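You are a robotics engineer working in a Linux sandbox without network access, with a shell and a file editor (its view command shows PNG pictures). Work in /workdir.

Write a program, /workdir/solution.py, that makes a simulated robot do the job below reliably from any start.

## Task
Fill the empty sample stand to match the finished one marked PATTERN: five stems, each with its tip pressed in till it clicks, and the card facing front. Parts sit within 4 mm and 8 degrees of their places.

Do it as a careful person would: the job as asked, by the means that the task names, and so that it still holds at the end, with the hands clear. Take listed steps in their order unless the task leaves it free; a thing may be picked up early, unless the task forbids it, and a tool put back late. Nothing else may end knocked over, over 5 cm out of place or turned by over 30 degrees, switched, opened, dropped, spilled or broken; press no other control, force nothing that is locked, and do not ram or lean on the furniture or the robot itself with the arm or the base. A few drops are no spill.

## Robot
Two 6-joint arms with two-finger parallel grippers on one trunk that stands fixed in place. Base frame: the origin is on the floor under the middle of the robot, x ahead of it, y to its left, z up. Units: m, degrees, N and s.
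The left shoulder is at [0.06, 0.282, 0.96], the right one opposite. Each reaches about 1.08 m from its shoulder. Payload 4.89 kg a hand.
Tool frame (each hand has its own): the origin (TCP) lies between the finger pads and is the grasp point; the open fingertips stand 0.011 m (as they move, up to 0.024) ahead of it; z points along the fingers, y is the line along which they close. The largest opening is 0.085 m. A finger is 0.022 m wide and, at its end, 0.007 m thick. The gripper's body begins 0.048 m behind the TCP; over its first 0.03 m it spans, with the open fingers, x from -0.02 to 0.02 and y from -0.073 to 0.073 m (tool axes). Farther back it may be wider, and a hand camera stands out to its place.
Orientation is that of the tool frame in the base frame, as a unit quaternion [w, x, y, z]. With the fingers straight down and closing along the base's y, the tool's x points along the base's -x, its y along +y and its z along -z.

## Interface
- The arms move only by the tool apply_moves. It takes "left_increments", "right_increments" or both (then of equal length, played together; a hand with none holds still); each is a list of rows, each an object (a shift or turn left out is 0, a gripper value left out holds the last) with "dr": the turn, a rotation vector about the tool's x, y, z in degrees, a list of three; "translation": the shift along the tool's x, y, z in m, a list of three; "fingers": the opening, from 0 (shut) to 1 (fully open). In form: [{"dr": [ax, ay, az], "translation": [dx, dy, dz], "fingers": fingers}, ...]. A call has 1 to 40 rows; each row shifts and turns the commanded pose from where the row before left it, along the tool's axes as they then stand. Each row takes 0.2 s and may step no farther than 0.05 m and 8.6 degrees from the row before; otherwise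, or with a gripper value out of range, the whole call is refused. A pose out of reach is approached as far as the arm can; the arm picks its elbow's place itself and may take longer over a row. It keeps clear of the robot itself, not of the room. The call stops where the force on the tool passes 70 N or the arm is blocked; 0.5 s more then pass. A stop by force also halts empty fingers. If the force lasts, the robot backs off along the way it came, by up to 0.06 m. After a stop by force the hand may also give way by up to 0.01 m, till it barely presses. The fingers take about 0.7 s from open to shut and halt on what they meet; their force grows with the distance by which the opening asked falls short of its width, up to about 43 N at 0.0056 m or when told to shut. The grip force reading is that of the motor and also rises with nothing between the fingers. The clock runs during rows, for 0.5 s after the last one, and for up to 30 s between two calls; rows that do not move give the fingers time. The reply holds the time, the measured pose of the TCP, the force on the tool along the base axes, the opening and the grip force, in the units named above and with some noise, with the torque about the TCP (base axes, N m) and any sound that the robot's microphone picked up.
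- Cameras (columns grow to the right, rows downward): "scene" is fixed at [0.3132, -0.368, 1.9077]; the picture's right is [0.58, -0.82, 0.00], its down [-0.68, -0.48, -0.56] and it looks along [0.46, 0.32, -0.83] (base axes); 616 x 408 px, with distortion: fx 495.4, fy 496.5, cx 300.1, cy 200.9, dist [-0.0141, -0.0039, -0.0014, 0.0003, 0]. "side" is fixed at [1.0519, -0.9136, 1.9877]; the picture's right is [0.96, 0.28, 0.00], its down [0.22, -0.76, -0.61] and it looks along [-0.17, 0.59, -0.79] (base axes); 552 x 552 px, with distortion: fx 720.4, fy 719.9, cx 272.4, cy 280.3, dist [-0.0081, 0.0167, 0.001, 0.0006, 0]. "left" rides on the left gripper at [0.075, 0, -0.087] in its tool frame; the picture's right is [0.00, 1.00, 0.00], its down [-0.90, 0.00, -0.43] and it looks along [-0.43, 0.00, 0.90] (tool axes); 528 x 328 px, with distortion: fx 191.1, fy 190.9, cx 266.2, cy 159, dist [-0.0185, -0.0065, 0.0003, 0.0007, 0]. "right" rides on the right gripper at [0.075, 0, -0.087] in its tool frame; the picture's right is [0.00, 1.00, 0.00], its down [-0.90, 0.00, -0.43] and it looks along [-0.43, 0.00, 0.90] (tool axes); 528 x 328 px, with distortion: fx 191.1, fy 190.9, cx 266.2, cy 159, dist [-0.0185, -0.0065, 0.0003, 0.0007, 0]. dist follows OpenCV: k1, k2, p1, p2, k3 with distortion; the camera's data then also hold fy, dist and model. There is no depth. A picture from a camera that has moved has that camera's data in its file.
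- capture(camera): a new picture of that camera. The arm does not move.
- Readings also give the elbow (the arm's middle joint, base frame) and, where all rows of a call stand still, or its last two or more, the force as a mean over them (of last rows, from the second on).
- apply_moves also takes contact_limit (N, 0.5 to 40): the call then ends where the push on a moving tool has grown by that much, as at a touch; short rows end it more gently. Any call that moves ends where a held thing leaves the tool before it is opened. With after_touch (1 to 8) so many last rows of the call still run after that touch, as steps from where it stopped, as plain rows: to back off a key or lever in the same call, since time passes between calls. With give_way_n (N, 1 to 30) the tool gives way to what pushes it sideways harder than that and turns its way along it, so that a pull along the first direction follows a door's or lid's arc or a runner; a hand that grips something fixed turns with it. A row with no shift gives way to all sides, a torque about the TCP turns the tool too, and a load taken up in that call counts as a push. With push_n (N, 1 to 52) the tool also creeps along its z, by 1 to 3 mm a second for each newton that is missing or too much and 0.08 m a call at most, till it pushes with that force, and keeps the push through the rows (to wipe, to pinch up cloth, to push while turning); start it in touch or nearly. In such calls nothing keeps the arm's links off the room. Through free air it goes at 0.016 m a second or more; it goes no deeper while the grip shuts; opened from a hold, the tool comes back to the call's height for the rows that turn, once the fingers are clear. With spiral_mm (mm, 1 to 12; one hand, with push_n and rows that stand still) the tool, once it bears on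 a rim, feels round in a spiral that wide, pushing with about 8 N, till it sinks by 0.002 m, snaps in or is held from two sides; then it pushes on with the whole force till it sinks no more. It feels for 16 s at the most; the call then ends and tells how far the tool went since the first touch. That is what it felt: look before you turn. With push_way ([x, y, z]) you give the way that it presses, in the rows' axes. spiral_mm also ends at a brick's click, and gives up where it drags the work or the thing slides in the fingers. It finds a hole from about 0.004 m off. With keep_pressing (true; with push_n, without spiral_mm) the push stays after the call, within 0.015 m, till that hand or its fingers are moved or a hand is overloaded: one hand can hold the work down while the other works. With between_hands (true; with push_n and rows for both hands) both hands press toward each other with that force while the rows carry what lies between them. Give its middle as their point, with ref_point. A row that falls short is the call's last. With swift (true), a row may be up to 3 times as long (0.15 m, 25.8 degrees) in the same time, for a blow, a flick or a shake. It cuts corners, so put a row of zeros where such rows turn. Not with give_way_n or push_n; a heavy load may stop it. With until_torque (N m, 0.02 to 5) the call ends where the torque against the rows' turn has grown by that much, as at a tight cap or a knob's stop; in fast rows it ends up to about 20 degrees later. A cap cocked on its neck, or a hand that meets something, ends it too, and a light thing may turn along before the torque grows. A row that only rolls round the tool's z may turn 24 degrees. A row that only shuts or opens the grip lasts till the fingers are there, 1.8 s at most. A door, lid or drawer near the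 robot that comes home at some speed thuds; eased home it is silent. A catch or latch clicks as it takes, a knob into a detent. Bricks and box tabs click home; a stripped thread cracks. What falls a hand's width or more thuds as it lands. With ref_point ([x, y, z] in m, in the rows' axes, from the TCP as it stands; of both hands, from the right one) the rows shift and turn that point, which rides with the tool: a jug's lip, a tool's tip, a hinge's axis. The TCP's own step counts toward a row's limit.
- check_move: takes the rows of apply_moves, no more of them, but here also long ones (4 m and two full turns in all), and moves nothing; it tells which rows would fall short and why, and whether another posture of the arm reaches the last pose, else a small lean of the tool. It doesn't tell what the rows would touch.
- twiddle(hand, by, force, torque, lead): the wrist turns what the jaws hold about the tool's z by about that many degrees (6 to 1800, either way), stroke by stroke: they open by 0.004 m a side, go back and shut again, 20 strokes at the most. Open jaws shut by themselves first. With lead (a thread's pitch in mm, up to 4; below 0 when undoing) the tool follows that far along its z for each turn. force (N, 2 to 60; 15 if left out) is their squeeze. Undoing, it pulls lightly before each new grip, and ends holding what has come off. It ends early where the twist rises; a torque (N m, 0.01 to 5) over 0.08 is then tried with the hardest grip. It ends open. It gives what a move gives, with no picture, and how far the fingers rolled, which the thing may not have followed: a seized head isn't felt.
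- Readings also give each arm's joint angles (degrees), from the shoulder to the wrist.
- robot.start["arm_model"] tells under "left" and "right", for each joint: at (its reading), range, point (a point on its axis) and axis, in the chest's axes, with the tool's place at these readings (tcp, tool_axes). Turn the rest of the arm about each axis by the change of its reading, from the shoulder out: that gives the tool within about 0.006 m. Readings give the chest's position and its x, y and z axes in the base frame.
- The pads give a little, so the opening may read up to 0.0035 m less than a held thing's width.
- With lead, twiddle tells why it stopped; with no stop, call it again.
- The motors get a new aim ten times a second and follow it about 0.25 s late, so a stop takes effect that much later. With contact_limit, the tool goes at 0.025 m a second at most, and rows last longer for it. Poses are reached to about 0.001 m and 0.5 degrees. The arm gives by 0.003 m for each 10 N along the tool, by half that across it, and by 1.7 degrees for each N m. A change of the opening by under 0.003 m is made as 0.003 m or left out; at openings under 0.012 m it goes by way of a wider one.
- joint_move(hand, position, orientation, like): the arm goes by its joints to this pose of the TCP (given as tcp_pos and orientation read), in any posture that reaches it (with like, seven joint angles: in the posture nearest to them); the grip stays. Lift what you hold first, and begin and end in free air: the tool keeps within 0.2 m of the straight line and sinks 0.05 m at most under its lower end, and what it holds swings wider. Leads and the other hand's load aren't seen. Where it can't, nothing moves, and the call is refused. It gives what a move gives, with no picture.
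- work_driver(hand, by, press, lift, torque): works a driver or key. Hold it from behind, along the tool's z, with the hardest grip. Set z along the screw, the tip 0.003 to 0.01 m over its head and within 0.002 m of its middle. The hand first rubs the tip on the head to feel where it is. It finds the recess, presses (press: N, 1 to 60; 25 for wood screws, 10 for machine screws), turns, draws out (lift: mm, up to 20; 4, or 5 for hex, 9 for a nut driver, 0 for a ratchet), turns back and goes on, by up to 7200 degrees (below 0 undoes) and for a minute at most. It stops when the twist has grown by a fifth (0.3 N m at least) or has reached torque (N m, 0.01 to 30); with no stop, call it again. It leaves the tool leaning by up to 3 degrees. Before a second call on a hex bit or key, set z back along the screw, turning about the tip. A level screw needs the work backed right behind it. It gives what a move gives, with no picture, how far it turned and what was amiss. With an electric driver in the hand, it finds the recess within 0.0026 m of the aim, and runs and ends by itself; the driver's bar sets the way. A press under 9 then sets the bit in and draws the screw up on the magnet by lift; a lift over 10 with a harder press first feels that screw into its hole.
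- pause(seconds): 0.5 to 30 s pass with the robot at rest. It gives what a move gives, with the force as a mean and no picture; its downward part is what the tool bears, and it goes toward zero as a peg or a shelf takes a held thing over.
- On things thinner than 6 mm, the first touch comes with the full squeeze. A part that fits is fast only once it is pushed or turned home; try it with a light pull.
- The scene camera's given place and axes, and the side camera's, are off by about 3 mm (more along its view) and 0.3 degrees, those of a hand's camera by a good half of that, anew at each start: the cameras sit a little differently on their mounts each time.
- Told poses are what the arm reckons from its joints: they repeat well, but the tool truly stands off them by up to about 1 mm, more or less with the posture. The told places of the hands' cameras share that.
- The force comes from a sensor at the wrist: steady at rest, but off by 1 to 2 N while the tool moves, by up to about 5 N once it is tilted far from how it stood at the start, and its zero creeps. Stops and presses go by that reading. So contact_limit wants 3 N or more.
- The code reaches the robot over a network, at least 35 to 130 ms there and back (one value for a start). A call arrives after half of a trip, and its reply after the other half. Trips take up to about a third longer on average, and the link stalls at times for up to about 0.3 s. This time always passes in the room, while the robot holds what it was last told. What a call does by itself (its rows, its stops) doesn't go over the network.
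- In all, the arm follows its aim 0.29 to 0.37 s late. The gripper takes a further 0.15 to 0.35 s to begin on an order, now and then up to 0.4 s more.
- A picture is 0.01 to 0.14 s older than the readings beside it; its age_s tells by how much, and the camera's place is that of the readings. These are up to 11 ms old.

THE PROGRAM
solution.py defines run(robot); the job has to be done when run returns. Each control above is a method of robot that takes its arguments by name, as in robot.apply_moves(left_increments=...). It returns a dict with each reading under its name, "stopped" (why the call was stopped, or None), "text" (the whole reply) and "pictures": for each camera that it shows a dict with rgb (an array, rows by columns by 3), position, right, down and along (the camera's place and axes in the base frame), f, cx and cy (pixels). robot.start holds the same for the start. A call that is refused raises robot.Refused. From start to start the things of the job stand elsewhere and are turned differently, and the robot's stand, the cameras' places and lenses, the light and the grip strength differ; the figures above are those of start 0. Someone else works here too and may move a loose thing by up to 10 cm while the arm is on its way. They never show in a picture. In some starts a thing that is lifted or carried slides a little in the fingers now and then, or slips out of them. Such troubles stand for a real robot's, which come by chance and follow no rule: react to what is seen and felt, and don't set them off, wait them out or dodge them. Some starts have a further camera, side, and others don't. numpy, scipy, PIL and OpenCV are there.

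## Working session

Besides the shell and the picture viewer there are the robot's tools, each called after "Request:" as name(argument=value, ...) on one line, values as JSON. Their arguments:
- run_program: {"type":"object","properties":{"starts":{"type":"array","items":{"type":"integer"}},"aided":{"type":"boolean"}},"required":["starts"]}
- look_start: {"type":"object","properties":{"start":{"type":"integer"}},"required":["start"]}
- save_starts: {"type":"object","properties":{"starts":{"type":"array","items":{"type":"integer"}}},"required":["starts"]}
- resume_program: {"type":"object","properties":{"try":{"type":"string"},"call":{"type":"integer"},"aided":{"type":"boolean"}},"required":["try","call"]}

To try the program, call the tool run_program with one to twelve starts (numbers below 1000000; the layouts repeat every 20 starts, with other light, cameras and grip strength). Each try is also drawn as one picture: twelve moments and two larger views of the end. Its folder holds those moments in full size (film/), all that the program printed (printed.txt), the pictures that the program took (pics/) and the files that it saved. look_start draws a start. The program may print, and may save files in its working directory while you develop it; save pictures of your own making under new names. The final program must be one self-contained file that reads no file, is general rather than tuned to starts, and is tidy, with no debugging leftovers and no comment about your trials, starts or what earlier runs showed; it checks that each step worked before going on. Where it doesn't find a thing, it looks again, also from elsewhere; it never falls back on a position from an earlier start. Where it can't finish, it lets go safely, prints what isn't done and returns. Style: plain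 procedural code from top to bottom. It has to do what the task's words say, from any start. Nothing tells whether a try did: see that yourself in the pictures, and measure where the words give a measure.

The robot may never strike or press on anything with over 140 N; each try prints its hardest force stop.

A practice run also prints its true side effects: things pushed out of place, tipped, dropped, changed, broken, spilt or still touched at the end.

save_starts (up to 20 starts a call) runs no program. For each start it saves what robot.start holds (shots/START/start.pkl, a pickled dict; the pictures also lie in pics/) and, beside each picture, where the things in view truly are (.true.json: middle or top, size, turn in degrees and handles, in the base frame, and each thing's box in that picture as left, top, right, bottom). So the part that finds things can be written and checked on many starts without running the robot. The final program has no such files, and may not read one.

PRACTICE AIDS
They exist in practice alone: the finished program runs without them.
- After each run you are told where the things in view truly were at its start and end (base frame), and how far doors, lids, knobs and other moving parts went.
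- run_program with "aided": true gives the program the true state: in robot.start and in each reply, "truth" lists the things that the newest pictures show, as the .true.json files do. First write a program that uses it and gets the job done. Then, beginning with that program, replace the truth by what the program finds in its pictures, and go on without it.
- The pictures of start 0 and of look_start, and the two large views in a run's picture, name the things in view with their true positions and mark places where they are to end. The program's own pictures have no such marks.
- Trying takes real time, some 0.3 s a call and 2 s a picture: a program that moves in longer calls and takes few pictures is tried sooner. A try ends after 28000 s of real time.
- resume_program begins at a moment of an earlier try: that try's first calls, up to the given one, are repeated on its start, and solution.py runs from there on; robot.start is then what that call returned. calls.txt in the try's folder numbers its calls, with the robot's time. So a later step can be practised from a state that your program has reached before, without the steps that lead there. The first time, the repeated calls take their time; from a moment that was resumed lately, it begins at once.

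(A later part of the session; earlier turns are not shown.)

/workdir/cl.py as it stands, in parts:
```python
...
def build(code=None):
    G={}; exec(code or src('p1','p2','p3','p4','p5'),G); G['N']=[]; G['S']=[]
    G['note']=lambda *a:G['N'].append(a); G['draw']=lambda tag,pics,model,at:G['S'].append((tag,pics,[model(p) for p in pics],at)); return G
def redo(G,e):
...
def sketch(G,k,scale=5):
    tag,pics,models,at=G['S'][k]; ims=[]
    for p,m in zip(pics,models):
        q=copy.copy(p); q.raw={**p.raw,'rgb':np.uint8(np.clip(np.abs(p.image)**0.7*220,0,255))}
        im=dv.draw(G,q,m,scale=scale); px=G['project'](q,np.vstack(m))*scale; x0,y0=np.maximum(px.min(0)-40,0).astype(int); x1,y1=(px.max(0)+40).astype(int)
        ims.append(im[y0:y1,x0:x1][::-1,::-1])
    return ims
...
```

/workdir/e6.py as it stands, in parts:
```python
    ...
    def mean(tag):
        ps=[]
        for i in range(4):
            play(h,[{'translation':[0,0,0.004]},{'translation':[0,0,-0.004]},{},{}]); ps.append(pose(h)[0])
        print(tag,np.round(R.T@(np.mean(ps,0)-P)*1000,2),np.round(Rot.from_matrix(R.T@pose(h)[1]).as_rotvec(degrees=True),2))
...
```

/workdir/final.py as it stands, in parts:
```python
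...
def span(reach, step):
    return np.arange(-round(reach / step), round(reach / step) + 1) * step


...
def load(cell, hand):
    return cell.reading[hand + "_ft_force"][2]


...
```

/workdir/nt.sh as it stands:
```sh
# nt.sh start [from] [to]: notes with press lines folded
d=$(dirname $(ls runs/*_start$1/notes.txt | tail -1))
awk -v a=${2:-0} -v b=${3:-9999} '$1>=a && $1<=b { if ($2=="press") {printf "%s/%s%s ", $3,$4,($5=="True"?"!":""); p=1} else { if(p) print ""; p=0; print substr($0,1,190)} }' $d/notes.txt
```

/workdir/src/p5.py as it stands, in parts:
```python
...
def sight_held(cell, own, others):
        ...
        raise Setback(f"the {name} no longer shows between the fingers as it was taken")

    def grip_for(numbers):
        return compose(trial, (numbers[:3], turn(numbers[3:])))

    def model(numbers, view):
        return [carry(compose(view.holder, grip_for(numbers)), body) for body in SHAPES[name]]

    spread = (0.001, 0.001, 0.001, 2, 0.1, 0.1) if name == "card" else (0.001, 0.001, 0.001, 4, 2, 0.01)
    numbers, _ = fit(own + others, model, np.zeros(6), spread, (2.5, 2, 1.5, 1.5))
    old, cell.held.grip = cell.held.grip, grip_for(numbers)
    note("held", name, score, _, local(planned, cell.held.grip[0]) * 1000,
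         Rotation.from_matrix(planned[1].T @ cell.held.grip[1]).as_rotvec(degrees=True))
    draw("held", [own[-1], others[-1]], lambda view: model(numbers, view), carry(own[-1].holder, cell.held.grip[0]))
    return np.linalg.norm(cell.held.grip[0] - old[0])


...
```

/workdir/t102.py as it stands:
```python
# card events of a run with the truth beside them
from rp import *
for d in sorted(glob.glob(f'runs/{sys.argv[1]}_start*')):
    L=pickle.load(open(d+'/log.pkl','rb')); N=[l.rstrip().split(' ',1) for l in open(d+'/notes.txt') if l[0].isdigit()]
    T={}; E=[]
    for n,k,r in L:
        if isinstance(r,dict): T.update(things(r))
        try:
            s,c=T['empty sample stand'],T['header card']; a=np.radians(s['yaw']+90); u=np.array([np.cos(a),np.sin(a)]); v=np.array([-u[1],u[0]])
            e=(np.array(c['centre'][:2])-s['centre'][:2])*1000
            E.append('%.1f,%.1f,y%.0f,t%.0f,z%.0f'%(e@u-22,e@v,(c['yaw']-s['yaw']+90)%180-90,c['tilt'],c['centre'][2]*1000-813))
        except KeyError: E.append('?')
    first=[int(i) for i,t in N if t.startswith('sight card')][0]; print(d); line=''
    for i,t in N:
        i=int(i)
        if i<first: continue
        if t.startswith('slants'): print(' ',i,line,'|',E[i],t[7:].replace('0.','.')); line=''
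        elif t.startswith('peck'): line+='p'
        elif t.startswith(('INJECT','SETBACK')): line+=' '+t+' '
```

```bash
cd /workdir; sh nt.sh 294 335 400; echo; sh nt.sh 295 285 345; echo; sh nt.sh 293 355 540
```

```text
336 pick lip brush right False 0.237
337 width 8.5
338 lift -0.400 8.5
339 lift -0.500 8.5
340 lift -0.500 8.5
340 level [89 117 117 117 117 109 81 52 37 37 29 50 50]
351 fits 3 [[lip 1.5]] lip brush [0.705 -0.032 0.754] [0.711 0.701 0.052] None
353 sight lip brush 1.7 [0.060 0.697 0.000]
356 pick lip brush right False -0.038
357 width 0.000
358 SETBACK the fingers did not get hold of the lip brush
376 found pattern [0.863 0.349 0.000] 2.0
376 spot pattern [0.867 0.353 -2.1] 0 0.674
376 found stand [0.845 0.080 12.0] 0.549
376 spot stand [0.850 0.088 12.5] 0 0.708
376 found tip board [0.809 -0.166 -9.0] 1.8
376 spot tip board [0.813 -0.166 -9.4] 0 0.684
376 spot stem board [0.731 0.346 0.007] 0 0.895
376 card [0.263 0.006]
376 standing [[pin 0.598] [whi 0.514] [blu 0.654] [gol 0.524] [gre 0.621] [mas 0.445] [sil 0.740] [flo 0.730] [ste 0.641]]
376 suspects [[1.4 0.670 -0.116] [0.527 0.733 0.343] [0.308 0.895 0.463] [0.307 0.871 0.455] [0.268 0.737 0.307] [0.265 0.862 -0.076]]
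382 fits 3 [[lip 1.5]] lip brush [0.664 -0.121 0.754] [0.865 0.500 0.052] None
384 sight lip brush 1.8 [0.259 0.120 -0.000]
387 pick lip brush right False 0.073
388 width 7.0
389 lift -0.900 7.0
390 lift -1.1 7.0
391 lift -1.1 7.0
391 level [37 35 33 32 38 38 37 37 37 38 38 42 54 67 90 107 107]
395 goal lip brush 0.393 0.488 [-0.582 -0.642 -0.468] [-0.006 -0.181 -0.000] [0.299 0.001 0.021]
398 held lip brush 1.6 0.777 [-0.018 -0.346 -0.284] [-0.792 0.418 0.000]

286 held steel ball tip 0.993 0.573 [0.986 -0.164 -1.5] [0.422 -0.205 0.000]
287 peck [0.000 0.000]
1.9/5.2 3.4/4.5 4.5/4.2 6.2/3.5 6.6/2.5 8.1/2.2 9.3/1.7 7.1/-1.1! 
301 sight lip brush 1.7 [0.152 -1.2 0.000]
304 pick lip brush right False 0.073
305 width 0.000
306 SETBACK the fingers did not get hold of the lip brush
324 found pattern [0.684 0.180 0.000] 2.0
324 spot pattern [0.688 0.184 -0.557] 0 0.561
324 found stand [0.676 -0.082 -12.0] 0.541
324 spot stand [0.682 -0.082 -10.0] 0 0.655
324 found tip board [0.665 -0.330 0.000] 1.7
324 spot tip board [0.664 -0.329 -0.010] 0 0.718
324 spot stem board [0.581 0.195 -0.047] 0 0.916
324 card [0.235 0.005]
324 standing [[pin 0.559] [whi 0.586] [blu 0.653] [gol 0.551] [gre 0.616] [mas 0.378] [sil 0.717] [flo 0.679] [ste 0.536]]
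324 suspects [[1.4 0.512 -0.342] [0.650 0.578 0.290] [0.590 0.578 0.243] [0.566 0.578 0.104] [0.548 0.576 0.149] [0.548 0.579 0.197]]
330 fits 3 [[lip 1.5]] lip brush [0.516 -0.350 0.754] [-0.411 0.910 0.052] None
332 sight lip brush 1.7 [0.056 0.751 0.000]
335 pick lip brush right False 0.773
336 width 7.1
337 lift -0.200 7.1
338 lift -0.200 7.1
339 lift -1.000 7.1
339 level [33 33 31 30 30 29 29 30 37 37 37 37 37 37 38 30 34 45 56 67 90 107 107]
343 goal lip brush 0.399 0.466 [-0.080 -0.159 -0.507] [0.017 0.022 0.000] [0.510 0.071 0.160]

356 sight card 0.843 [0.000 -0.001 0.204]
359 pick card right False -0.291
360 width 2.0
361 lift 0.100 2.0
362 lift 0.500 2.0
363 lift 0.000 2.0
363 level [45 57 84 109 109 109 109 109 109 109 84 76]
367 goal card 0.632 0.634 [-0.268 0.563 -0.901] [-0.132 -0.021 0.059] [-0.226 -0.553 -0.704]
367 held card 2.5 0.748 [-0.182 -0.358 -1.1] [-0.220 -0.036 -0.025]
370 held card 2.1 0.560 [0.402 0.242 0.132] [-0.434 -0.290 -0.112]
373 held card 2.1 0.658 [1.4 0.258 -0.156] [-0.284 -1.0 -0.031]
376 held card 2.1 0.739 [1.8 0.400 -0.176] [-0.246 -1.2 -0.061]
377 peck [0.000 0.000]
378 lower True 12.4
380 peck [0.000 -1.2]
381 lower True 12.8
383 peck [0.000 1.2]
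384 lower True 12.0
386 peck [-1.6 0.000]
387 lower True 12.6
389 peck [1.6 0.000]
390 lower True 12.0
392 peck [-1.6 -2.0]
393 lower True 13.0
397 goal card 0.647 0.636 [-0.120 0.189 -1.1] [-0.140 -0.049 -0.099] [-0.092 -0.337 -0.328]
397 held card 2.4 0.725 [-0.081 -0.191 -0.651] [-0.233 -0.058 -0.044]
400 held card 2.1 0.554 [-0.042 0.198 -0.349] [-0.303 -0.084 -0.038]
403 held card 2.1 0.604 [0.839 0.150 -0.630] [-0.368 -0.599 -0.098]
406 held card 2.1 0.673 [1.6 -0.139 -0.676] [-0.433 -1.0 -0.193]
409 held card 2.1 0.721 [1.8 -0.046 -0.725] [-0.325 -1.2 -0.115]
410 peck [-1.2 2.0]
411 lower True 11.4
413 peck [1.2 2.0]
414 lower True 12.0
416 peck [1.2 -2.0]
417 lower True 12.2
419 peck [0.000 -0.800]
420 lower True 12.1
422 peck [-0.400 -3.2]
423 lower True 12.1
425 peck [0.000 3.2]
426 lower True 10.7
428 SETBACK the card would not go in
447 found pattern [0.807 0.172 -9.0] 2.0
447 spot pattern [0.807 0.168 -9.2] 0 0.620
447 found stand [0.798 -0.089 9.0] 0.574
447 spot stand [0.802 -0.084 11.0] 0 0.869
447 spot tip board [0.764 -0.380 -0.245] 0 0.419
447 spot stem board [0.669 0.141 -3.0] 0 0.972
447 card [0.007 0.007]
447 standing [[pin 0.616] [whi 0.599] [blu 0.659] [gol 0.470] [gre 0.487] [mas 0.500] [sil 0.676] [flo 0.699] [ste 0.541] [lip 0.554]]
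447 level [126 128 109 85 62 50 52 65 89 110 109 109 109 109 102 103 105 107]
451 goal card 0.623 0.653 [-0.184 0.150 -1.3] [-0.141 -0.096 0.159] [-0.481 -0.035 -0.511]
451 held card 2.4 0.699 [-0.168 0.253 -1.3] [-0.225 -0.012 -0.037]
454 held card 2.1 0.585 [-0.111 0.129 -0.346] [-0.330 -0.048 -0.017]
457 held card 2.1 0.601 [1.1 0.165 -0.687] [-0.258 -0.804 -0.011]
460 held card 2.1 0.707 [1.6 0.117 -0.699] [-0.260 -1.1 -0.056]
461 peck [0.000 0.000]
462 lower True 12.2
464 peck [0.000 -1.2]
465 lower True 12.5
467 peck [0.000 1.2]
468 lower True 11.3
470 peck [-1.6 0.000]
471 lower True 12.7
473 peck [1.6 0.000]
474 lower True 0.370
476 slants [0.127 0.321 0.137]
479 sight card 0.702 [0.001 -0.001 -0.743]
482 pick card right False -0.491
483 width 2.0
484 lift 0.100 2.0
485 lift -1.0 2.0
486 lift -0.300 2.0
486 level [76 76]
490 goal card 0.610 0.693 [-0.185 0.111 -1.2] [-0.149 -0.095 -0.041] [-0.071 -0.080 -0.451]
490 held card 2.4 0.729 [-0.149 1.9 -0.668] [-0.037 -0.029 -0.014]
493 held card 2.1 0.596 [-0.215 1.5 0.204] [-0.348 0.017 -0.000]
496 held card 2.1 0.615 [-0.195 1.6 -0.294] [-0.146 0.006 -0.031]
497 peck [0.000 0.000]
498 lower True 0.571
498 INJECT skew 2.8
503 slants [0.098 0.148 0.371]
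507 slants [0.100 0.143 0.373]
511 slants [0.098 0.143 0.381]
515 slants [0.127 0.400 0.167]
534 found pattern [0.807 0.172 -9.0] 2.0
534 spot pattern [0.807 0.169 -9.2] 0 0.609
534 found stand [0.798 -0.088 9.0] 0.552
534 spot stand [0.802 -0.084 10.5] 0 0.666
534 spot tip board [0.765 -0.380 -0.344] 0 0.538
534 spot stem board [0.669 0.142 -3.0] 0 0.870
534 card [0.004 0.142]
534 standing [[pin 0.600] [whi 0.671] [blu 0.696] [gol 0.499] [gre 0.545] [mas 0.524] [sil 0.762] [flo 0.739] [ste 0.473] [lip 0.507]]
535 END real 630.6 cpu 90.8 sim 1043.7
```

```bash
cd /workdir; ls runs/045_start293 | head -80; cat src/dev.py; sed -n 312,415p src/p5.py
```

```text
calls.txt
film
film.png
log.pkl
notes.txt
pics
printed.txt
solution.py


# ================= development wrapper
import sys,pickle,time,traceback
NOTES=[]; SKETCH=[]
def _f(x):
    if isinstance(x,(float,np.floating)): return '%.3f'%x if abs(x)<1 else '%.1f'%x
    if isinstance(x,(list,tuple,np.ndarray)): return '['+' '.join(_f(v) for v in x)+']'
    return str(x)
def note(*a): NOTES.append('%d '%(len(REC.log)-1)+' '.join(_f(x) for x in a))
_note=note
def note(*a):
    _note(*a)
    if a[0]=='SETBACK' and sum('SETBACK' in n for n in NOTES)>=SETBACKS: raise Enough
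def draw(tag,pics,model,at): pass
LIMIT=1100; SETBACKS=12; DROP=0; CARDDROP=0
def slim(d):
    if not isinstance(d,dict): return d
    return {**d,'text':d.get('text','')[-300:],'pictures':{c:{k:v for k,v in p.items() if k!='rgb'} for c,p in (d.get('pictures') or {}).items()}}
class Enough(BaseException): pass
class Rec:
    Refused=None
    def __init__(s,r):
        s.r=r; s.Refused=r.Refused; s.log=[]; s.truth={}; s.held=None; s.dropped=[]; s.rng=np.random.default_rng(int(r.start["pictures"]["left"]["rgb"].sum())); s.start=s.strip(r.start); s.log.append(('start',{},r.start))
    def strip(s,d):
        t=d.get('truth')
        if t:
            for x in (t.get('things') if isinstance(t,dict) else t): s.truth[x['name']]=x
        return {k:v for k,v in d.items() if k!='truth'}
    def call(s,n,k):
        if type(s.r).__name__=='Fake' or n!='apply_moves' or not(DROP or CARDDROP): return getattr(s.r,n)(**k)
        held=sys._getframe(2).f_locals['cell'].held; key=[a for a in k if a.endswith('increments')][0]
        if held is not s.held:
            s.held=held; s.wait=-1
            if held and s.rng.random()<(CARDDROP if held.name=='card' else DROP)*0.5**s.dropped.count(held.name): s.wait=s.rng.choice([1,3,4,4,4,4,4,5,6,7])
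        if held and key.startswith(held.hand) and len(k)==1 and not any('fingers' in r for r in k[key]):
            s.wait-=1
            if s.wait==-1:
                s.dropped.append(held.name); note('INJECT',held.name); m=s.rng.integers(1,len(k[key])+1)
                d=s.r.apply_moves(**{key:k[key][:m]+[{'fingers':0.3}]+[{}]*(2 if m<36 else 0)} if m<40 else {key:[{'fingers':0.3}]})
                d=s.r.apply_moves(**{key:[{'fingers':0},{}]}); return {**d,'stopped':'injected'}
        return s.r.apply_moves(**k)
    def __getattr__(s,n):
        def f(**k):
            if len(s.log)>LIMIT: raise Enough
            try: d=s.call(n,k)
            except s.Refused as e:
                s.log.append((n,k,str(e))); raise
            s.log.append((n,k,d))
            if d.get('heard') and d['heard']!='snap': note('HEARD',d['heard'])
            return s.strip(d)
        return f
WALL=0; WALLED=[]; _put=put
def put(cell):
    name,hand=cell.held.name,cell.held.hand
    if not WALL or name=='card' or name in WALLED or REC.rng.random()>(WALL if name in TIPS else 0): return _put(cell)
    WALLED.append(name); rng=REC.rng; st=on_bench(cell.spots['stand']); prisms=obstacles(cell); grip=cell.held.grip
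    thing=carry(grip,np.vstack(SHAPES[name])); shape=np.vstack([hand_points(0.012),thing])
    for k in range(400):
        point=carry(st,[-0.035-RODS[name].length/2-0.008-k/8000,rng.uniform(-.1,.1),0]); az=rng.uniform(-180,180)
        axis=tool(az,0)@grip[1][:,2]; axes=turn(swing(axis,direction(bearing(axis),RODS[name].lie)))@tool(az,0)
        if name in TIPS: axes=tool(cell.spots['stand'][2],rng.uniform(0,50),rng.choice([-1,1])*rng.uniform(25,45)) if k%2 else tool(az,0); axis=axes@grip[1][:,2]
        middle=axes@(thing.min(0)+thing.max(0))/2; pose=point-np.r_[middle[:2],(shape@axes[2]).min()],axes
        if abs(np.sin(np.radians(bearing(axis)-cell.spots['stand'][2])))>0.5 and axis[2]<0.9 and min(clearance(hand,pose,hand_points(0.03),prisms),distance(carry(pose,thing),prisms).min())>0.006: break
    else: return _put(cell)
    park(cell,OTHER[hand]); travel(cell,hand,shifted(pose,0.03*UP),prisms=prisms); feel_down(cell,hand,0.028); release(cell); rise(cell,hand,0.03)
    if not travel(cell,hand,(point+0.1*UP,tool(cell.spots['stand'][2],0)),0.008): raise Setback('WALL no reach')
    take(cell,hand)
    t=[v for k,v in REC.truth.items() if k.split()[0]==name.split()[0] and ('sample' in k or name in TIPS) and name!='flocked tip' or k=='large '+name][0]; c=local(st,t['centre'])
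    a=(carry(st,[c[0]-0.032,c[1]+rng.uniform(-.008,.008),0.0262]),tool(cell.spots['stand'][2],0))
    if clearance(hand,a,hand_points(0.008),prisms)>0.002:
        travel(cell,hand,a); b=local(st,a[0]); b[0]=-0.035-0.011-2*RODS[name].radii.max()-0.001
        move(cell,hand,(carry(st,b),a[1]),step=0.003,touch=3); move(cell,hand,shifted(cell.aim[hand],-0.004*st[1][:,0])); rise(cell,hand,0.03)
    raise Setback('WALL '+name)
SKEW=2; SKEWED=[]; _leave=leave_in
def leave_in(cell,goal):
    if not SKEW or cell.held.name!='card': return _leave(cell,goal)
    hand=cell.held.hand; rng=REC.rng
    if len(SKEWED)%3:
        by=rng.choice([-1,1])*rng.uniform(.002,.006); note('INJECT skew',by*1000)
        rise(cell,hand,0.014); move(cell,hand,shifted(cell.aim[hand],by*goal[1][:,1])); feel_down(cell,hand,0.012)
    SKEWED.append(1); _leave(cell,goal)
    if len(SKEWED)<SKEW: cell.card_level=False; cell.tries['card']=len(SKEWED)%2
_run=run
def run(robot):
    global REC
    REC=Rec(robot); t=time.time(); c=time.process_time()
    try: _run(REC)
    except Enough: pass
    except Exception: note(traceback.format_exc()); raise
    finally:
        note('END real',time.time()-t,'cpu',time.process_time()-c,'sim',[d['time_s'] for n,k,d in REC.log if isinstance(d,dict) and 'time_s' in d][-1])
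        if type(robot).__name__!='Fake': pickle.dump([(n,k,slim(d)) for n,k,d in REC.log],open('log.pkl','wb')); open('notes.txt','w').write('\n'.join(NOTES)+'\n')
    free = grasp(cell, name, plan)
    if name == "card":
        cell.card_in = None
    for step, risen in ((0.009, 0.009), (0.007, 0.016), (0.009, 0.025)):
        rise(cell, plan.hand, step)
        note("lift", load(cell, plan.hand) - free, opening(cell, plan.hand) * 1000)
        if name in TIPS and load(cell, plan.hand) < free - 2.1:
            rise(cell, plan.hand, 0.0005 - risen)
            release(cell)
            raise Setback(f"the {name} sticks in its board")


# ---------------------------------------------------------------- putting down

OFFSETS = grid(span(0.0072, 0.0004), span(0.0048, 0.0004), [0])


def release(cell):
    hand, cell.held = cell.held.hand, None
    set_fingers(cell, hand, max(opening(cell, hand) + 0.012, 0.022))


def set_down(cell, upright=False):
    """Put the held thing on the bench, and see how it comes to rest."""
    name, hand, (pose, point) = cell.held.name, cell.held.hand, plan_lay(cell, upright)
    park(cell, OTHER[hand])
    travel(cell, hand, shifted(pose, 0.05 * UP), prisms=obstacles(cell))
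    feel_down(cell, hand, 0.058)
    rise(cell, hand, 0.0007 if upright else 0.001)
    release(cell)
    rise(cell, hand, 0.02)
    cell.patches.append(point)
    found = dict(inspect(cell, point)).get(name)
    if found and found.score > FAIR:
        remember(cell, name, found)


def nudged(pose, numbers):
    return pose[0] + numbers[:3], turn(numbers[3:6]) @ pose[1]


def sight_goal(cell, pics, turned):
    """Measure the held thing's goal in the two hands' pictures.

    Returns it, and the shift that brings the watching camera into register with the holder's."""
    name = cell.held.name
    if name in TIPS:
        stem, steps = stem_for(cell, name), span(0.005, 0.001)
        seat, axes = goal_of(cell, name, turned)
        shifts = grid(steps, steps, [0])
        colours = np.mean([match([pic], stem, seat - TIP_SEAT + shifts, UP) for pic in pics], 0)
        best = np.argmax(colours + edge_scores(pics, rod_bodies(stem, seat - TIP_SEAT, UP), shifts))
        goal, score, spread = (seat + shifts[best], axes), colours[best], (0.5, 0.5, 0.01)
        bodies = rod_bodies(stem, goal[0] - TIP_SEAT, UP)
    else:
        base = cell.card_to if name == "card" else "stand"
        cell.spots[base], score = fit_spot(cell, pics, base, cell.spots[base], 0.004)
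        goal, spread = goal_of(cell, name, turned), (0.2, 0.2, 0.5)
        bodies = bodies_of(cell, base, cell.spots[base])
        if name in STEMS:
            bodies = [holes(cell, "stand", lathe((18.8, 9.9), at=SOCKETS[cell.sockets[stem], :2] * 1000))
                      for stem in STEMS if not done(cell, stem) and abs(cell.sockets[stem] - cell.sockets[name]) < 2]
        elif base == "stand":
            bodies += [body for part in RODS if done(cell, part)
                       for body in rod_bodies(part, goal_of(cell, part)[0], UP)]
    bodies = [local(goal, body) for body in bodies]

    def model(numbers, pic):
        return [carry(nudged(goal, numbers), body) + numbers[6:] * (pic is pics[1]) for body in bodies]

    reaches, contrast = ((4, 3, 2, 1.5), 0.3) if name == "card" else ((3, 2, 1.5, 1.5), 0.04)
    numbers, _ = fit(pics, model, np.zeros(9), (0.002, 0.002, 0.001, *spread, 0.001, 0.001, 0.001), reaches, contrast)
    note("goal", name, score, _, numbers[:3] * 1000, numbers[3:6], numbers[6:] * 1000)
    draw("goal", pics, lambda pic: model(numbers, pic), goal[0])
    if score < 0.15:
        raise Setback(f"the place for the {name} is no longer where it was")
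    return (goal[0] + numbers[:3], turn(UP, numbers[5]) @ goal[1]), numbers[6:]


def sight_held(cell, own, others):
    """Measure the held thing's pose in the hand.  Returns how far that moves its foot.

    own are the holding hand's pictures, others the changes that the watching hand sees."""
    name, planned, pads_centre = cell.held.name, cell.held.planned, np.array([0, 0, 0.019])
    steps = span(0.016, 0.0016) if name == "card" else span(0.009, 0.001)
    shifts, trials = grid(steps, [0], steps), []
    for angle in span(40, 4) if name == "card" else span(24, 8):
        swung = turn([0, 1, 0], angle)
        trial = pads_centre + swung @ (planned[0] - pads_centre), swung @ planned[1]
        scores = -0.012 * min(abs(angle), 24) - 0.25 * ((shifts / steps[-1]) ** 2).sum(1)
        for views, weight in ((own, 1), (others, 0.5)):
            for view in views:
                pose, moves = compose(view.holder, trial), shifts @ view.holder[1].T
                scores += weight * edge_scores([view], [carry(pose, body) for body in SHAPES[name]], moves) / len(views)
                if views is others and name == "card":
                    scores += 2 * card_borders(view, pose, moves) / len(views)
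                elif views is others:
                    covered = cover_scores(view, name, pose, moves) / (40 if name in TIPS else 200)
                    scores += 0.6 * np.tanh(covered) / len(views)
        trials.append((scores.max(), shifted(trial, shifts[scores.argmax()])))
    score, trial = max(trials, key=lambda entry: entry[0])
    if score < (0.7 if name in STEMS else 0.35):
        note("held", name, score)
        raise Setback(f"the {name} no longer shows between the fingers as it was taken")
```

```bash
cd /workdir; cat cl.py; cat t111.py; ls cards | wc -l; python3 t102.py 045
```

```text
# offline card line-up
from rp import *
import copy,dv
from types import SimpleNamespace
def build(code=None):
    G={}; exec(code or src('p1','p2','p3','p4','p5'),G); G['N']=[]; G['S']=[]
    G['note']=lambda *a:G['N'].append(a); G['draw']=lambda tag,pics,model,at:G['S'].append((tag,pics,[model(p) for p in pics],at)); return G
def redo(G,e):
    cell=SimpleNamespace(**copy.deepcopy(e['cell'])); cell.card_to='stand'; P=list(e['pics']); G['N'].clear(); G['S'].clear(); last=[None]
    def take(cell,hand):
        if not P: raise Stop
        p,w,T=P.pop(0); p=copy.copy(p); p.image=np.float32(p.image); p.mask=np.float32(p.mask); cell.reading={cell.held.hand+'_opening':w}
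        if hand==cell.held.hand: last[0]=p,T
        return p
    G['take']=take; G['hold_over']=lambda *a:None; sg=G['sight_goal']; got=[]
    G['sight_goal']=lambda *a:(got.append(sg(*a)),got[-1])[1]
    try: G['line_up'](cell,0)
    except Stop: pass
    finally: G['sight_goal']=sg
    goal=got[0][0]; p,T=last[0]
    est=G['local'](goal,G['carry'](G['compose'](p.pose,cell.held.grip),[0,0,0.044]))*1000
    s,c=T['empty sample stand'],T['header card']; a=np.radians(s['yaw']+90); u=np.array([np.cos(a),np.sin(a)]); v=np.array([-u[1],u[0]])
    e_=(np.array(c['centre'][:2])-s['centre'][:2])*1000; tru=np.array([e_@u-22,e_@v,c['centre'][2]*1000-769])
    return tru-est,got[0][1]*1000@goal[1]
def sketch(G,k,scale=5):
    tag,pics,models,at=G['S'][k]; ims=[]
    for p,m in zip(pics,models):
        q=copy.copy(p); q.raw={**p.raw,'rgb':np.uint8(np.clip(np.abs(p.image)**0.7*220,0,255))}
        im=dv.draw(G,q,m,scale=scale); px=G['project'](q,np.vstack(m))*scale; x0,y0=np.maximum(px.min(0)-40,0).astype(int); x1,y1=(px.max(0)+40).astype(int)
        ims.append(im[y0:y1,x0:x1][::-1,::-1])
    return ims
if __name__=='__main__':
    G=build(); E=[]
    for f in sorted(glob.glob('cards/*.pkl')):
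        for k,e in enumerate(pickle.load(open(f,'rb'))):
            err,reg=redo(G,e); E.append(err); print(f[6:-4],k,'err',err.round(1),'reg',reg.round(1))
    E=np.array(E); print('rms',np.sqrt((E**2).mean(0)),'>1.5:',(abs(E)>1.5).mean(0))
from cl import *
base=src('p1','p2','p3','p4','p5').replace('span(40, 4) if name == "card"','span(4, 4) if name == "card"').replace('span(0.016, 0.0016) if','span(0.0096, 0.0016) if')
def R(*pairs):
    s=base
    for a,b in pairs: assert s.count(a)==1,a; s=s.replace(a,b)
    return s
wide=('0.001, 0.001, 0.001), contrast=0.04)','0.001, 0.001, 0.001), (5, 4, 3, 2, 1.5), contrast=0.04)')
strong=('0.001, 0.001, 0.001), contrast=0.04)','0.001, 0.001, 0.001), (4, 3, 2, 1.5), contrast=0.3)')
stems=('''        if name in STEMS:
            bodies = [holes''','''        if name == "card":
            bodies += [body for part in RODS if at_goal(cell, part) for body in rod_bodies(part, cell.parts[part].foot * 0 + goal_of(cell, part)[0], UP)]
        if name in STEMS:
            bodies = [holes''')
V={'base':R(),'wide':R(wide),'strong':R(strong),'stems':R(stems),'stems+strong':R(stems,strong)}
Gs={k:build(V[k]) for k in sys.argv[1:]}; E={k:[] for k in Gs}
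for f in sorted(glob.glob('cards/*.pkl')):
    for e in pickle.load(open(f,'rb')):
        for k,G in Gs.items(): E[k].append(redo(G,e)[0])
for k,v in E.items():
    v=np.array(v); print(k,'mean',v.mean(0).round(2),'rms',np.sqrt((v**2).mean(0)).round(2),'>1.5',(abs(v)>1.5).sum(0),'max',abs(v).max(0).round(1))
52
runs/045_start289
  404 p | 1.2,0.6,y0,t2,z0 [.157 .222 .158]
  431 p INJECT skew 4.3  | 0.7,5.7,y0,t4,z6 [.085 .148 .314]
  435  | 0.6,4.7,y0,t4,z6 [.085 .153 .326]
  439  | 0.3,1.7,y0,t4,z6 [.087 .146 .327]
  443  | 0.2,0.7,y0,t4,z6 [.092 .155 .334]
  447  | 1.0,-1.4,y0,t4,z6 [.089 .159 .328]
  451  | 1.1,-0.4,y0,t0,z0 [.123 .318 .165]
runs/045_start290
  393 ppp | -3.0,0.0,y0,t5,z0 [.162 .262 .128]
  420 p INJECT skew -4.7  | -0.3,-4.5,y0,t4,z6 [.237 .146 .083]
  424  | -0.1,-2.5,y0,t4,z6 [.242 .149 .084]
  428  | 0.0,-0.5,y0,t4,z6 [.251 .145 .101]
  432  | 0.2,1.5,y0,t4,z6 [.245 .145 .103]
  436  | 0.2,1.5,y0,t0,z0 [.108 .301 .143]
runs/045_start291
  395 p | 0.3,-1.1,y0,t0,z0 [.169 .413 .145]
  422 p INJECT skew -2.1  | 0.1,-2.0,y0,t4,z6 [.298 .121 .106]
  426  | 0.6,-0.1,y0,t4,z6 [.296 .108 .104]
  430  | 3.7,0.2,y0,t5,z0 [.150 .322 .116]
runs/045_start292
  392 ppp | -3.9,0.2,y0,t5,z0 [.086 .279 .126]
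  422 p INJECT skew -2.6  | 0.4,-2.3,y0,t4,z6 [.327 .166 .104]
  426  | 1.2,-0.2,y0,t4,z6 [.322 .162 .101]
  430  | -0.8,-0.4,y0,t0,z0 [.101 .325 .152]
runs/045_start293
  476 pppppppppppp SETBACK the card would not go in ppppp | -0.6,-0.1,y0,t0,z0 [.127 .321 .137]
  503 p INJECT skew 2.8  | 0.1,4.2,y0,t4,z6 [.098 .148 .371]
  507  | -0.3,2.3,y1,t4,z6 [.100 .143 .373]
  511  | 0.4,0.1,y1,t4,z6 [.098 .143 .381]
  515  | -3.8,-0.2,y0,t5,z0 [.127 .400 .167]
runs/045_start294
  436 p | -3.4,1.1,y0,t5,z0 [.143 .305 .140]
  470 pp INJECT skew -4.9  | 0.6,-4.2,y0,t4,z6 [.292 .118 .093]
  474  | 0.1,-2.0,y0,t4,z6 [.294 .115 .092]
  478  | 0.6,-0.1,y0,t4,z6 [.308 .112 .088]
  482  | 2.7,0.4,y0,t4,z0 [.122 .286 .108]
runs/045_start295
  389 pp | -0.6,-0.3,y0,t0,z0 [.112 .257 .135]
  416 p INJECT skew 5.9  | 0.5,5.0,y0,t4,z6 [.077 .111 .274]
  420  | -0.2,2.8,y0,t4,z6 [.080 .098 .258]
  424  | 0.2,0.9,y0,t4,z6 [.085 .099 .266]
  428  | -0.5,-1.3,y0,t4,z6 [.086 .097 .275]
  432  | 0.5,-1.1,y0,t0,z0 [.098 .288 .140]
runs/045_start296
  344 p | 0.1,0.2,y0,t0,z0 [.146 .316 .148]
  371 p INJECT skew -4.2  | 0.2,-3.0,y0,t4,z6 [.377 .150 .137]
  375  | -0.2,-0.8,y0,t4,z6 [.377 .148 .144]
  379  | 0.4,1.1,y0,t4,z6 [.376 .146 .143]
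  383  | 0.4,1.1,y0,t0,z0 [.153 .411 .150]
runs/045_start297
  456 p | 0.6,-0.1,y0,t0,z0 [.154 .272 .160]
  484 p INJECT skew 5.9  | 0.9,6.0,y-1,t4,z6 [.096 .141 .300]
  488  | 0.5,4.0,y-1,t4,z6 [.101 .134 .292]
  492  | -0.0,2.5,y0,t4,z6 [.104 .135 .300]
  496  | 0.6,0.3,y0,t4,z6 [.111 .138 .303]
  500  | 0.4,-0.7,y0,t0,z0 [.130 .298 .110]
runs/045_start301
  464 p | 0.1,-1.2,y0,t0,z0 [.174 .273 .158]
  491 p INJECT skew -5.8  | 0.1,-5.6,y0,t4,z6 [.343 .162 .085]
  495  | 1.1,-3.6,y-1,t4,z6 [.337 .164 .084]
  499  | 1.0,-1.6,y-1,t4,z6 [.337 .165 .088]
  503  | 1.0,1.4,y-1,t4,z6 [.332 .169 .088]
  507  | -3.0,1.3,y0,t5,z0 [.127 .455 .147]
```

```bash
cd /workdir; cat rp.py; grep -l "cards/" *.py; cat t110.py | head -40; ls cards | tr '\n' ' '
```

```text
"""replay a logged run offline"""
from dv import *
import os,sys
np.set_printoptions(precision=3,suppress=True,linewidth=200)
def folder(s):
    return s if isinstance(s,str) and '_' in s and os.path.isdir(s) else os.path.dirname(sorted(glob.glob(f'runs/*_start{s}/notes.txt'))[-1])
def loadlog(s):
    d=folder(s); L=pickle.load(open(d+'/log.pkl','rb'))
    fs=[f for f in sorted(glob.glob(d+'/pics/*.png'),key=lambda f:int(os.path.basename(f).split('_')[0])) if not os.path.basename(f).startswith('000_')]
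    i=0
    for n,k,r in L:
        if not isinstance(r,dict): continue
        for c,p in r['pictures'].items():
            if n=='start': f=d+f'/pics/000_{c}.png'
            else: f=fs[i]; i+=1; assert c in f,(f,c)
            p['rgb']=cv2.imread(f)[...,::-1].copy(); p['file']=f
    return L
class Stop(BaseException): pass
class Fake:
    replay=1
    class Refused(Exception): pass
    def __init__(s,L,upto=1e9): s.L=L; s.i=0; s.start=L[0][2]; s.upto=upto
    def __getattr__(s,n):
        def f(**k):
            s.i+=1
            if s.i>=min(len(s.L),s.upto) or s.L[s.i][0]!=n or set(s.L[s.i][1])!=set(k): print('replay stops at',s.i); raise Stop
            if isinstance(s.L[s.i][2],str): raise s.Refused(s.L[s.i][2])
            return s.L[s.i][2]
        return f
def replay(s,upto=1e9,code=None,patch=None):
    G={}; exec(compile(code or open(folder(s)+'/solution.py').read(),'sol','exec'),G); G['LIMIT']=1e9; S=G['SKETCH']
    def dr(tag,pics,model,at):
        for p in pics:
            im=draw(G,p,model(p),scale=4); big=cv2.resize(p.mask,None,fx=4,fy=4,interpolation=cv2.INTER_NEAREST)
            im[...,2]=np.where(big>0.5,im[...,2],np.maximum(im[...,2],70))
            S.append((len(G['REC'].log)-1,tag,crop(G,p,im,at+0.008*G['UP'],40,4)))
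    G['draw']=dr
    if patch: patch(G)
    try: G['run'](Fake(loadlog(s),upto))
    except Stop: pass
    return G
def show(G,sel=lambda i,t:True,cols=4,n=16):
    S=[x for x in G['SKETCH'] if sel(x[0],x[1])][:n]
    sheet([x[2][::-1,::-1] for x in S],cols,'v/a.png',1,['%d %s'%x[:2] for x in S])
cl.py
t105.py
t106.py
t110.py
t111.py
# moves the stored card pictures into the TCP's frame
from rp import *
for f in sorted(glob.glob('cards/*.pkl')):
    L=pickle.load(open('runs/'+f[6:-4]+'/log.pkl','rb')); M={}; last=L[0][2]
    for n,k,r in L:
        if n=='capture': M[tuple(r['pictures'][k['camera']]['position'])]=np.array(last[k['camera']+'_tcp_pos'])
        elif isinstance(r,dict): last=r
    E=pickle.load(open(f,'rb'))
    for e in E:
        for p,w,T in e['pics']:
            d=M[tuple(p.raw['position'])]-p.pose[0]; p.pose=(p.pose[0]+d,p.pose[1]); p.eye=p.eye+d
    pickle.dump(E,open(f,'wb'))
036_start238.pkl 036_start239.pkl 036_start240.pkl 036_start241.pkl 036_start242.pkl 036_start243.pkl 036_start244.pkl 036_start245.pkl 036_start246.pkl 036_start247.pkl 037_start248.pkl 037_start249.pkl 037_start250.pkl 037_start251.pkl 037_start252.pkl 037_start253.pkl 037_start254.pkl 037_start255.pkl 037_start256.pkl 037_start257.pkl 038_start258.pkl 038_start259.pkl 038_start260.pkl 038_start261.pkl 038_start262.pkl 038_start263.pkl 038_start264.pkl 038_start265.pkl 038_start266.pkl 038_start267.pkl 039_start269.pkl 039_start270.pkl 039_start271.pkl 040_start272.pkl 040_start273.pkl 040_start288.pkl 041_start274.pkl 041_start275.pkl 042_start276.pkl 042_start277.pkl 042_start278.pkl 042_start279.pkl 042_start280.pkl 042_start281.pkl 042_start282.pkl 042_start283.pkl 042_start284.pkl 042_start285.pkl 044_start1001.pkl 044_start1009.pkl 044_start286.pkl 044_start287.pkl 
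```

```bash
cd /workdir; cat t105.py; cat t106.py; sed -n 1,400p src/p3.py | grep -n "def " ; grep -n "def fit" -A48 src/p2.py | head -120
```

```text
# card line-ups of logged runs: the state before, the pictures, the truth
from rp import *
import copy,gc
def one(d):
    out=[]
    def patch(G):
        G['draw']=lambda *a:None
        f=G['line_up']; tk=G['take']
        def truth():
            T={}
            for n,k,r in G['REC'].log:
                if isinstance(r,dict): T.update(things(r))
            return {k:T[k] for k in('header card','empty sample stand','pink sample stem','green sample stem')}
        def g(cell,*a):
            if cell.held.name!='card' or getattr(cell,'card_to','stand')!='stand': return f(cell,*a)
            snap=copy.deepcopy({k:v for k,v in vars(cell).items() if k not in('robot','records','news','reading')}); pics=[]
            def take(cell,hand):
                p=tk(cell,hand); q=copy.copy(p); q.image=np.float16(p.image); q.mask=np.uint8(p.mask); q.raw={k:v for k,v in p.raw.items() if k!='rgb'}
                pics.append((q,G['opening'](cell,cell.held.hand),truth())); return p
            G['take']=take; goal=f(cell,*a); G['take']=tk
            out.append(dict(cell=snap,pics=pics,goal=goal,grip=cell.held.grip,call=len(G['REC'].log)))
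            if len(out)>=2: raise Stop
            return goal
        G['line_up']=g
    replay(d,patch=patch); pickle.dump(out,open('cards/'+d[5:]+'.pkl','wb'))
one(sys.argv[1])
from rp import *
exec(open('final.py').read())
for f in sorted(glob.glob('cards/*.pkl')):
    L=None
    for e in pickle.load(open(f,'rb'))[:1]:
        L=pickle.load(open('runs/'+f[6:-4]+'/log.pkl','rb')); h=e['cell']['held'].hand; i=e['call']
        def tr(r):
            T=things(r); s,c=T.get('empty sample stand',e['pics'][-1][2]['empty sample stand']),T['header card']; a=np.radians(s['yaw']+90); u=np.array([np.cos(a),np.sin(a)]); v=np.array([-u[1],u[0]])
            e_=(np.array(c['centre'][:2])-s['centre'][:2])*1000; return np.array([e_@u-22,e_@v])
        o=[]
        for j in (i-3,i):
            P=measured(SimpleNamespace(reading=L[j][2]),h) if h+'_tcp_pos' in L[j][2] else None
            c=compose(P,e['grip']); o.append((local(e['goal'],carry(c,[0,0,.044]))[:2]*1000).round(1)); o.append(tr(L[j][2]).round(1))
        print(f[15:-4],h,L[i][0],'est/true at picture',*o[:2],'at peck',*o[2:],'rot',Rotation.from_matrix(e['goal'][1].T@c[1]).as_rotvec(degrees=True).round(1), 'lean',round(np.degrees(np.arccos(-P[1][2,2]))))
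11:def rod(grip, lie, *pieces):
54:def rim(x, y, z):
84:def best_spot(pics, look, taken, near, reach):
114:def card_pose(name, spot):
120:def bodies_of(cell, name, spot):
126:def fit_spot(cell, pics, name, guess, reach=0.008):
138:def rod_bodies(name, foot, axis):
142:def place(foot, axis=UP, score=1.0, nest=None):
147:def middle_of(name, found):
151:def lean_of(found):
155:def direction(headings, leans):
160:def match(pics, name, feet, axes, above=0.0):
192:def cover_scores(view, name, pose, shifts):
202:def standing_score(pics, name, foot, above=0.0):
207:def assign(pics, names, feet):
213:def holes(cell, name, points):
217:def nests(cell, name):
227:def in_nest(cell, pics, name, nest):
232:def ground(cell, points):
241:def level_under(cell, point):
245:def ground_grid(cell, xs, ys):
250:def lying(name, points, headings):
256:def probe(image, spots):
261:def edge_across(view, spots, normals):
267:def glance(views, name, feet, axes):
299:def best_few(views, name, feet, axes, count, careful=False):
305:def both_ways(views, name, feet, axes):
313:def lying_places(cell, views, name, point):
321:def leaning_places(views, name, feet, axes):
340:def hunt(cell, views, name, point):
350:def settle(views, name, found, free=False):
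352:    def placed(numbers):
373:def at_rest(cell, name, found):
387:def novelty(pic, record):
394:def newness(cell, name, found):
174:def fit(pics, model, guess, spread, reaches=(3, 2, 1.5, 1.5), contrast=0.1):
175-    """Adjust the numbers of model(numbers, pic) -> bodies till the outlines lie on edges.
176-
177-    Returns the numbers and the share of the visible outline that has an edge under it."""
178-    guess, spread = np.array(guess, float), np.array(spread, float)
179-    numbers = guess
180-    for reach in reaches:
181-        slopes, offsets, weights = [], [], []
182-        for pic in pics:
183-            a, b, part, normals = outline(pic, model(numbers, pic))
184-            pixels = []
185-            for trial in [numbers, *(numbers + np.diag(spread) / 100)]:
186-                corners = np.vstack(model(trial, pic))
187-                pixels.append(project(pic, corners[a] * (1 - part) + corners[b] * part))
188-            seen = sample(pic.mask, pixels[0]) > 0.99
189-            offset, strength = edge_offsets(pic, pixels[0], normals, reach)
190-            slopes.append(100 * ((np.array(pixels[1:]) - pixels[0]) * normals).sum(-1).T[seen])
191-            offsets.append(offset[seen])
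192-            weights.append(np.minimum(strength[seen] / contrast, 1) ** 2)
193-        slopes, offsets, weights = np.vstack(slopes), np.concatenate(offsets), np.concatenate(weights)
194-        if len(offsets) < 8:
195-            return guess, 0.0
196-        step = np.zeros(len(guess))
197-        for scale in (reach, reach / 2, reach / 3, max(reach / 4, 0.4)):
198-            trust = weights / (1 + ((offsets - slopes @ step) / scale) ** 2) ** 2
199-            step = np.linalg.solve(slopes.T @ (slopes * trust[:, None]) + np.eye(len(guess)) / 2,
200-                                   slopes.T @ (trust * offsets) + (guess - numbers) / spread / 2)
201-        numbers = numbers + step * spread
202-    return numbers, float(np.mean(weights * (abs(offsets - slopes @ step) < 0.7)))
203-
204-
205-def edge_scores(pics, bodies, shifts, contrast=0.1):
206-    """For each shift of the bodies, how well their outlines meet edges (0 to 1)."""
207-    total, count = np.zeros(len(shifts)), np.zeros(len(shifts))
208-    corners = np.vstack(bodies)
209-    for pic in pics:
210-        a, b, part, normals = outline(pic, bodies)
211-        pixels = project(pic, corners[a] * (1 - part) + corners[b] * part + shifts[:, None])
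212-        smooth = blur(pic.image, 0.7)
213-        step = sample(smooth, pixels + 0.7 * normals) - sample(smooth, pixels - 0.7 * normals)
214-        seen = sample(pic.mask, pixels) > 0.99
215-        total += (np.tanh(np.linalg.norm(step, axis=-1) / (2 * contrast)) * seen).sum(1)
216-        count += seen.sum(1)
217-    return total / np.maximum(count, 0.5 * count.max() + 10)
218-
219-
220-def agreement(views, bodies, shifts):
221-    """For each shift of the bodies, how well their outlines follow the grain of the close-ups (-1 to 1)."""
222-    total, count = np.zeros(len(shifts)), np.zeros(len(shifts))
```

```bash
cd /workdir; export OMP_NUM_THREADS=1 OPENBLAS_NUM_THREADS=1; time python3 t105.py runs/045_start293; cat > t112.py <<'E'
from cl import *
G=build(); 
for k,e in enumerate(pickle.load(open('cards/045_start293.pkl','rb'))):
    err,reg=redo(G,e); print(err.round(1),reg.round(1),[n[3:] for n in G['N']])
    if k==0:
        ims=sketch(G,0,4)+sketch(G,len(G['S'])-1,4)
        H=max(i.shape[0] for i in ims)
        im=np.hstack([np.pad(i,((0,H-i.shape[0]),(0,4),(0,0))) for i in ims[2:]]); cv2.imwrite('v/a.png',im[...,::-1]); print(im.shape)
E
python3 t112.py
```

```text
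Setback: the lip brush is no longer where it was
[-1.7  0.3 -0.2] [-0.3 -0.5 -0.7] [(0.6360928416252136, array([-0.271,  0.564, -0.906]), array([-0.129, -0.023,  0.062]), array([-0.214, -0.549, -0.709])), (0.7439758777618408, array([-0.199, -0.355, -1.095]), array([-0.213, -0.037, -0.016])), (0.550511360168457, array([0.336, 0.24 , 0.163]), array([-0.416, -0.27 , -0.086])), (0.6042453050613403, array([ 1.171,  0.266, -0.111]), array([-0.294, -0.856, -0.033])), (0.7495735287666321, array([ 1.744,  0.391, -0.165]), array([-0.243, -1.21 , -0.052]))]
(1112, 868, 3)
[-0.9 -0.2  0.1] [-0.2 -0.3 -0.3] [(0.634030818939209, array([-0.129,  0.176, -1.081]), array([-0.141, -0.05 , -0.09 ]), array([-0.1  , -0.321, -0.315])), (0.7176055908203125, array([-0.116, -0.178, -0.63 ]), array([-0.228, -0.057, -0.037])), (0.5445535778999329, array([-0.033,  0.226, -0.386]), array([-0.292, -0.083, -0.052])), (0.5839972496032715, array([ 0.305,  0.21 , -0.568]), array([-0.377, -0.226, -0.143]))]
real	1m3.144s
user	1m2.650s
sys	0m1.909s
```

View /workdir/v/a.png

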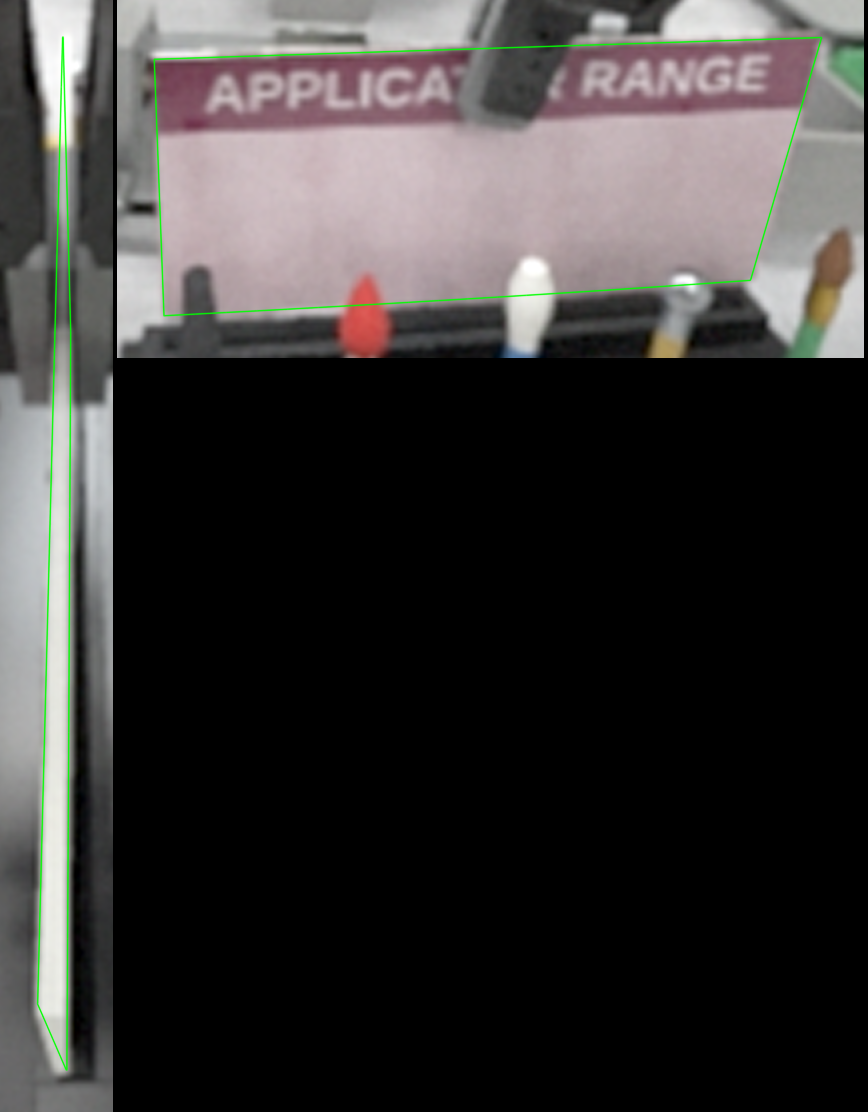

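```bash
cd /workdir; export OMP_NUM_THREADS=1 OPENBLAS_NUM_THREADS=1; cat > t113.py <<'E'
from cl import *
base=src('p1','p2','p3','p4','p5').replace('span(40, 4) if name == "card"','span(4, 4) if name == "card"').replace('span(0.016, 0.0016) if','span(0.0096, 0.0016) if')
def R(*pairs):
    s=base
    for a,b in pairs: assert s.count(a)==1,a; s=s.replace(a,b)
    return s
a='(0.001, 0.001, 0.001, 2, 0.1, 0.1)'
V={'base':R(),'stiff':R((a,'(0.001, 0.001, 0.001, 2, 0.02, 0.1)')),'mid':R((a,'(0.001, 0.001, 0.001, 2, 0.04, 0.1)')),'stiff2':R((a,'(0.0002, 0.001, 0.001, 2, 0.02, 0.1)'))}
Gs={k:build(V[k]) for k in sys.argv[1:]}; E={k:[] for k in Gs}
for f in sorted(glob.glob('cards/*.pkl')):
    for e in pickle.load(open(f,'rb')):
        for k,G in Gs.items(): E[k].append(redo(G,e)[0])
for k,v in E.items():
    v=np.array(v); print(k,len(v),'mean',v.mean(0).round(2),'rms',np.sqrt((v**2).mean(0)).round(2),'>1.2',(abs(v)>1.2).sum(0),'max',abs(v).max(0).round(1)); print(v[:,0].round(1))
E
(python3 t113.py base stiff > o1.txt &  python3 t113.py mid stiff2 > o2.txt; wait); cat o1.txt o2.txt
```

```text
base 65 mean [ 0.32 -0.3  -0.63] rms [0.75 0.76 0.87] >1.2 [ 7  7 11] max [2.1 1.9 1.9]
[ 0.6  0.4 -0.1  0.5 -0.8 -0.1  0.3 -0.  -1.2  0.2 -0.2  1.3  1.8  0.1  0.6  0.8  0.5 -0.4  1.   0.6  0.8  0.4 -0.   1.2  0.6  1.2  0.1  0.3  0.3  0.8  0.6  0.2  0.3 -0.2 -0.1 -0.2 -0.1 -0.3  1.4
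  2.1 -0.1  1.3  0.5 -0.9  0.1  0.7  1.   0.2 -0.3 -0.   0.5  0.3  0.5  0.5  1.2  0.1 -0.5  1.1  0.5 -0.1  1.3  1.  -0.3 -1.7 -0.9]
stiff 65 mean [ 0.16 -0.17 -0.47] rms [0.57 0.69 0.71] >1.2 [3 4 5] max [1.6 2.  1.9]
[ 0.1 -0.1 -0.   0.6 -0.5  0.2  0.3  0.  -1.2 -0.3  0.3  1.   1.2 -0.3  0.2  0.8  0.3 -0.4  1.   0.2 -0.5  0.3 -0.   0.8 -0.1  0.5  0.2 -0.3  0.1  0.8  0.1  0.2  0.2 -0.3 -0.1 -0.2 -0.1 -0.3  1.
  1.3 -0.1  1.4  0.4 -1.6  0.2  0.7  1.   0.2 -0.3 -0.1  0.4  0.2  0.5  0.2  0.8  0.3 -0.5  0.3 -0.2 -0.   0.8  0.3 -0.4 -0.2 -0.5]
mid 65 mean [ 0.17 -0.18 -0.49] rms [0.57 0.68 0.71] >1.2 [4 5 5] max [1.6 1.9 1.9]
[ 0.2 -0.1 -0.   0.5 -0.5  0.1  0.4 -0.  -1.2 -0.3  0.3  1.1  1.2 -0.2  0.3  0.8  0.3 -0.4  1.   0.2 -0.5  0.3  0.1  0.9 -0.1  0.5  0.1 -0.3  0.2  0.8  0.5  0.2  0.3 -0.3 -0.1 -0.2 -0.1 -0.3  1.
  1.3 -0.1  1.3  0.4 -1.6  0.1  0.7  1.   0.2 -0.3 -0.1  0.4  0.2  0.4  0.3  0.8  0.1 -0.5  0.3 -0.2 -0.1  0.9  0.3 -0.3 -0.2 -0.5]
stiff2 65 mean [ 0.12 -0.17 -0.45] rms [0.54 0.68 0.67] >1.2 [4 4 3] max [1.7 2.  1.8]
[ 0.1 -0.1 -0.1  0.5 -0.5  0.2  0.3 -0.  -1.2 -0.3  0.2  1.   1.1 -0.3  0.2  0.7  0.3 -0.5  0.3  0.1 -0.5  0.3 -0.   0.8 -0.2  0.4  0.2 -0.3  0.1  0.7  0.1  0.1  0.2 -0.3 -0.2 -0.2 -0.1 -0.3  0.9
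  1.3 -0.1  1.4  0.5 -1.7  0.1  0.6  0.9  0.2 -0.3 -0.1  0.3  0.2  0.4  0.2  0.8  0.2 -0.5  0.3 -0.2 -0.2  0.7  0.2 -0.4 -0.2 -0.5]
```

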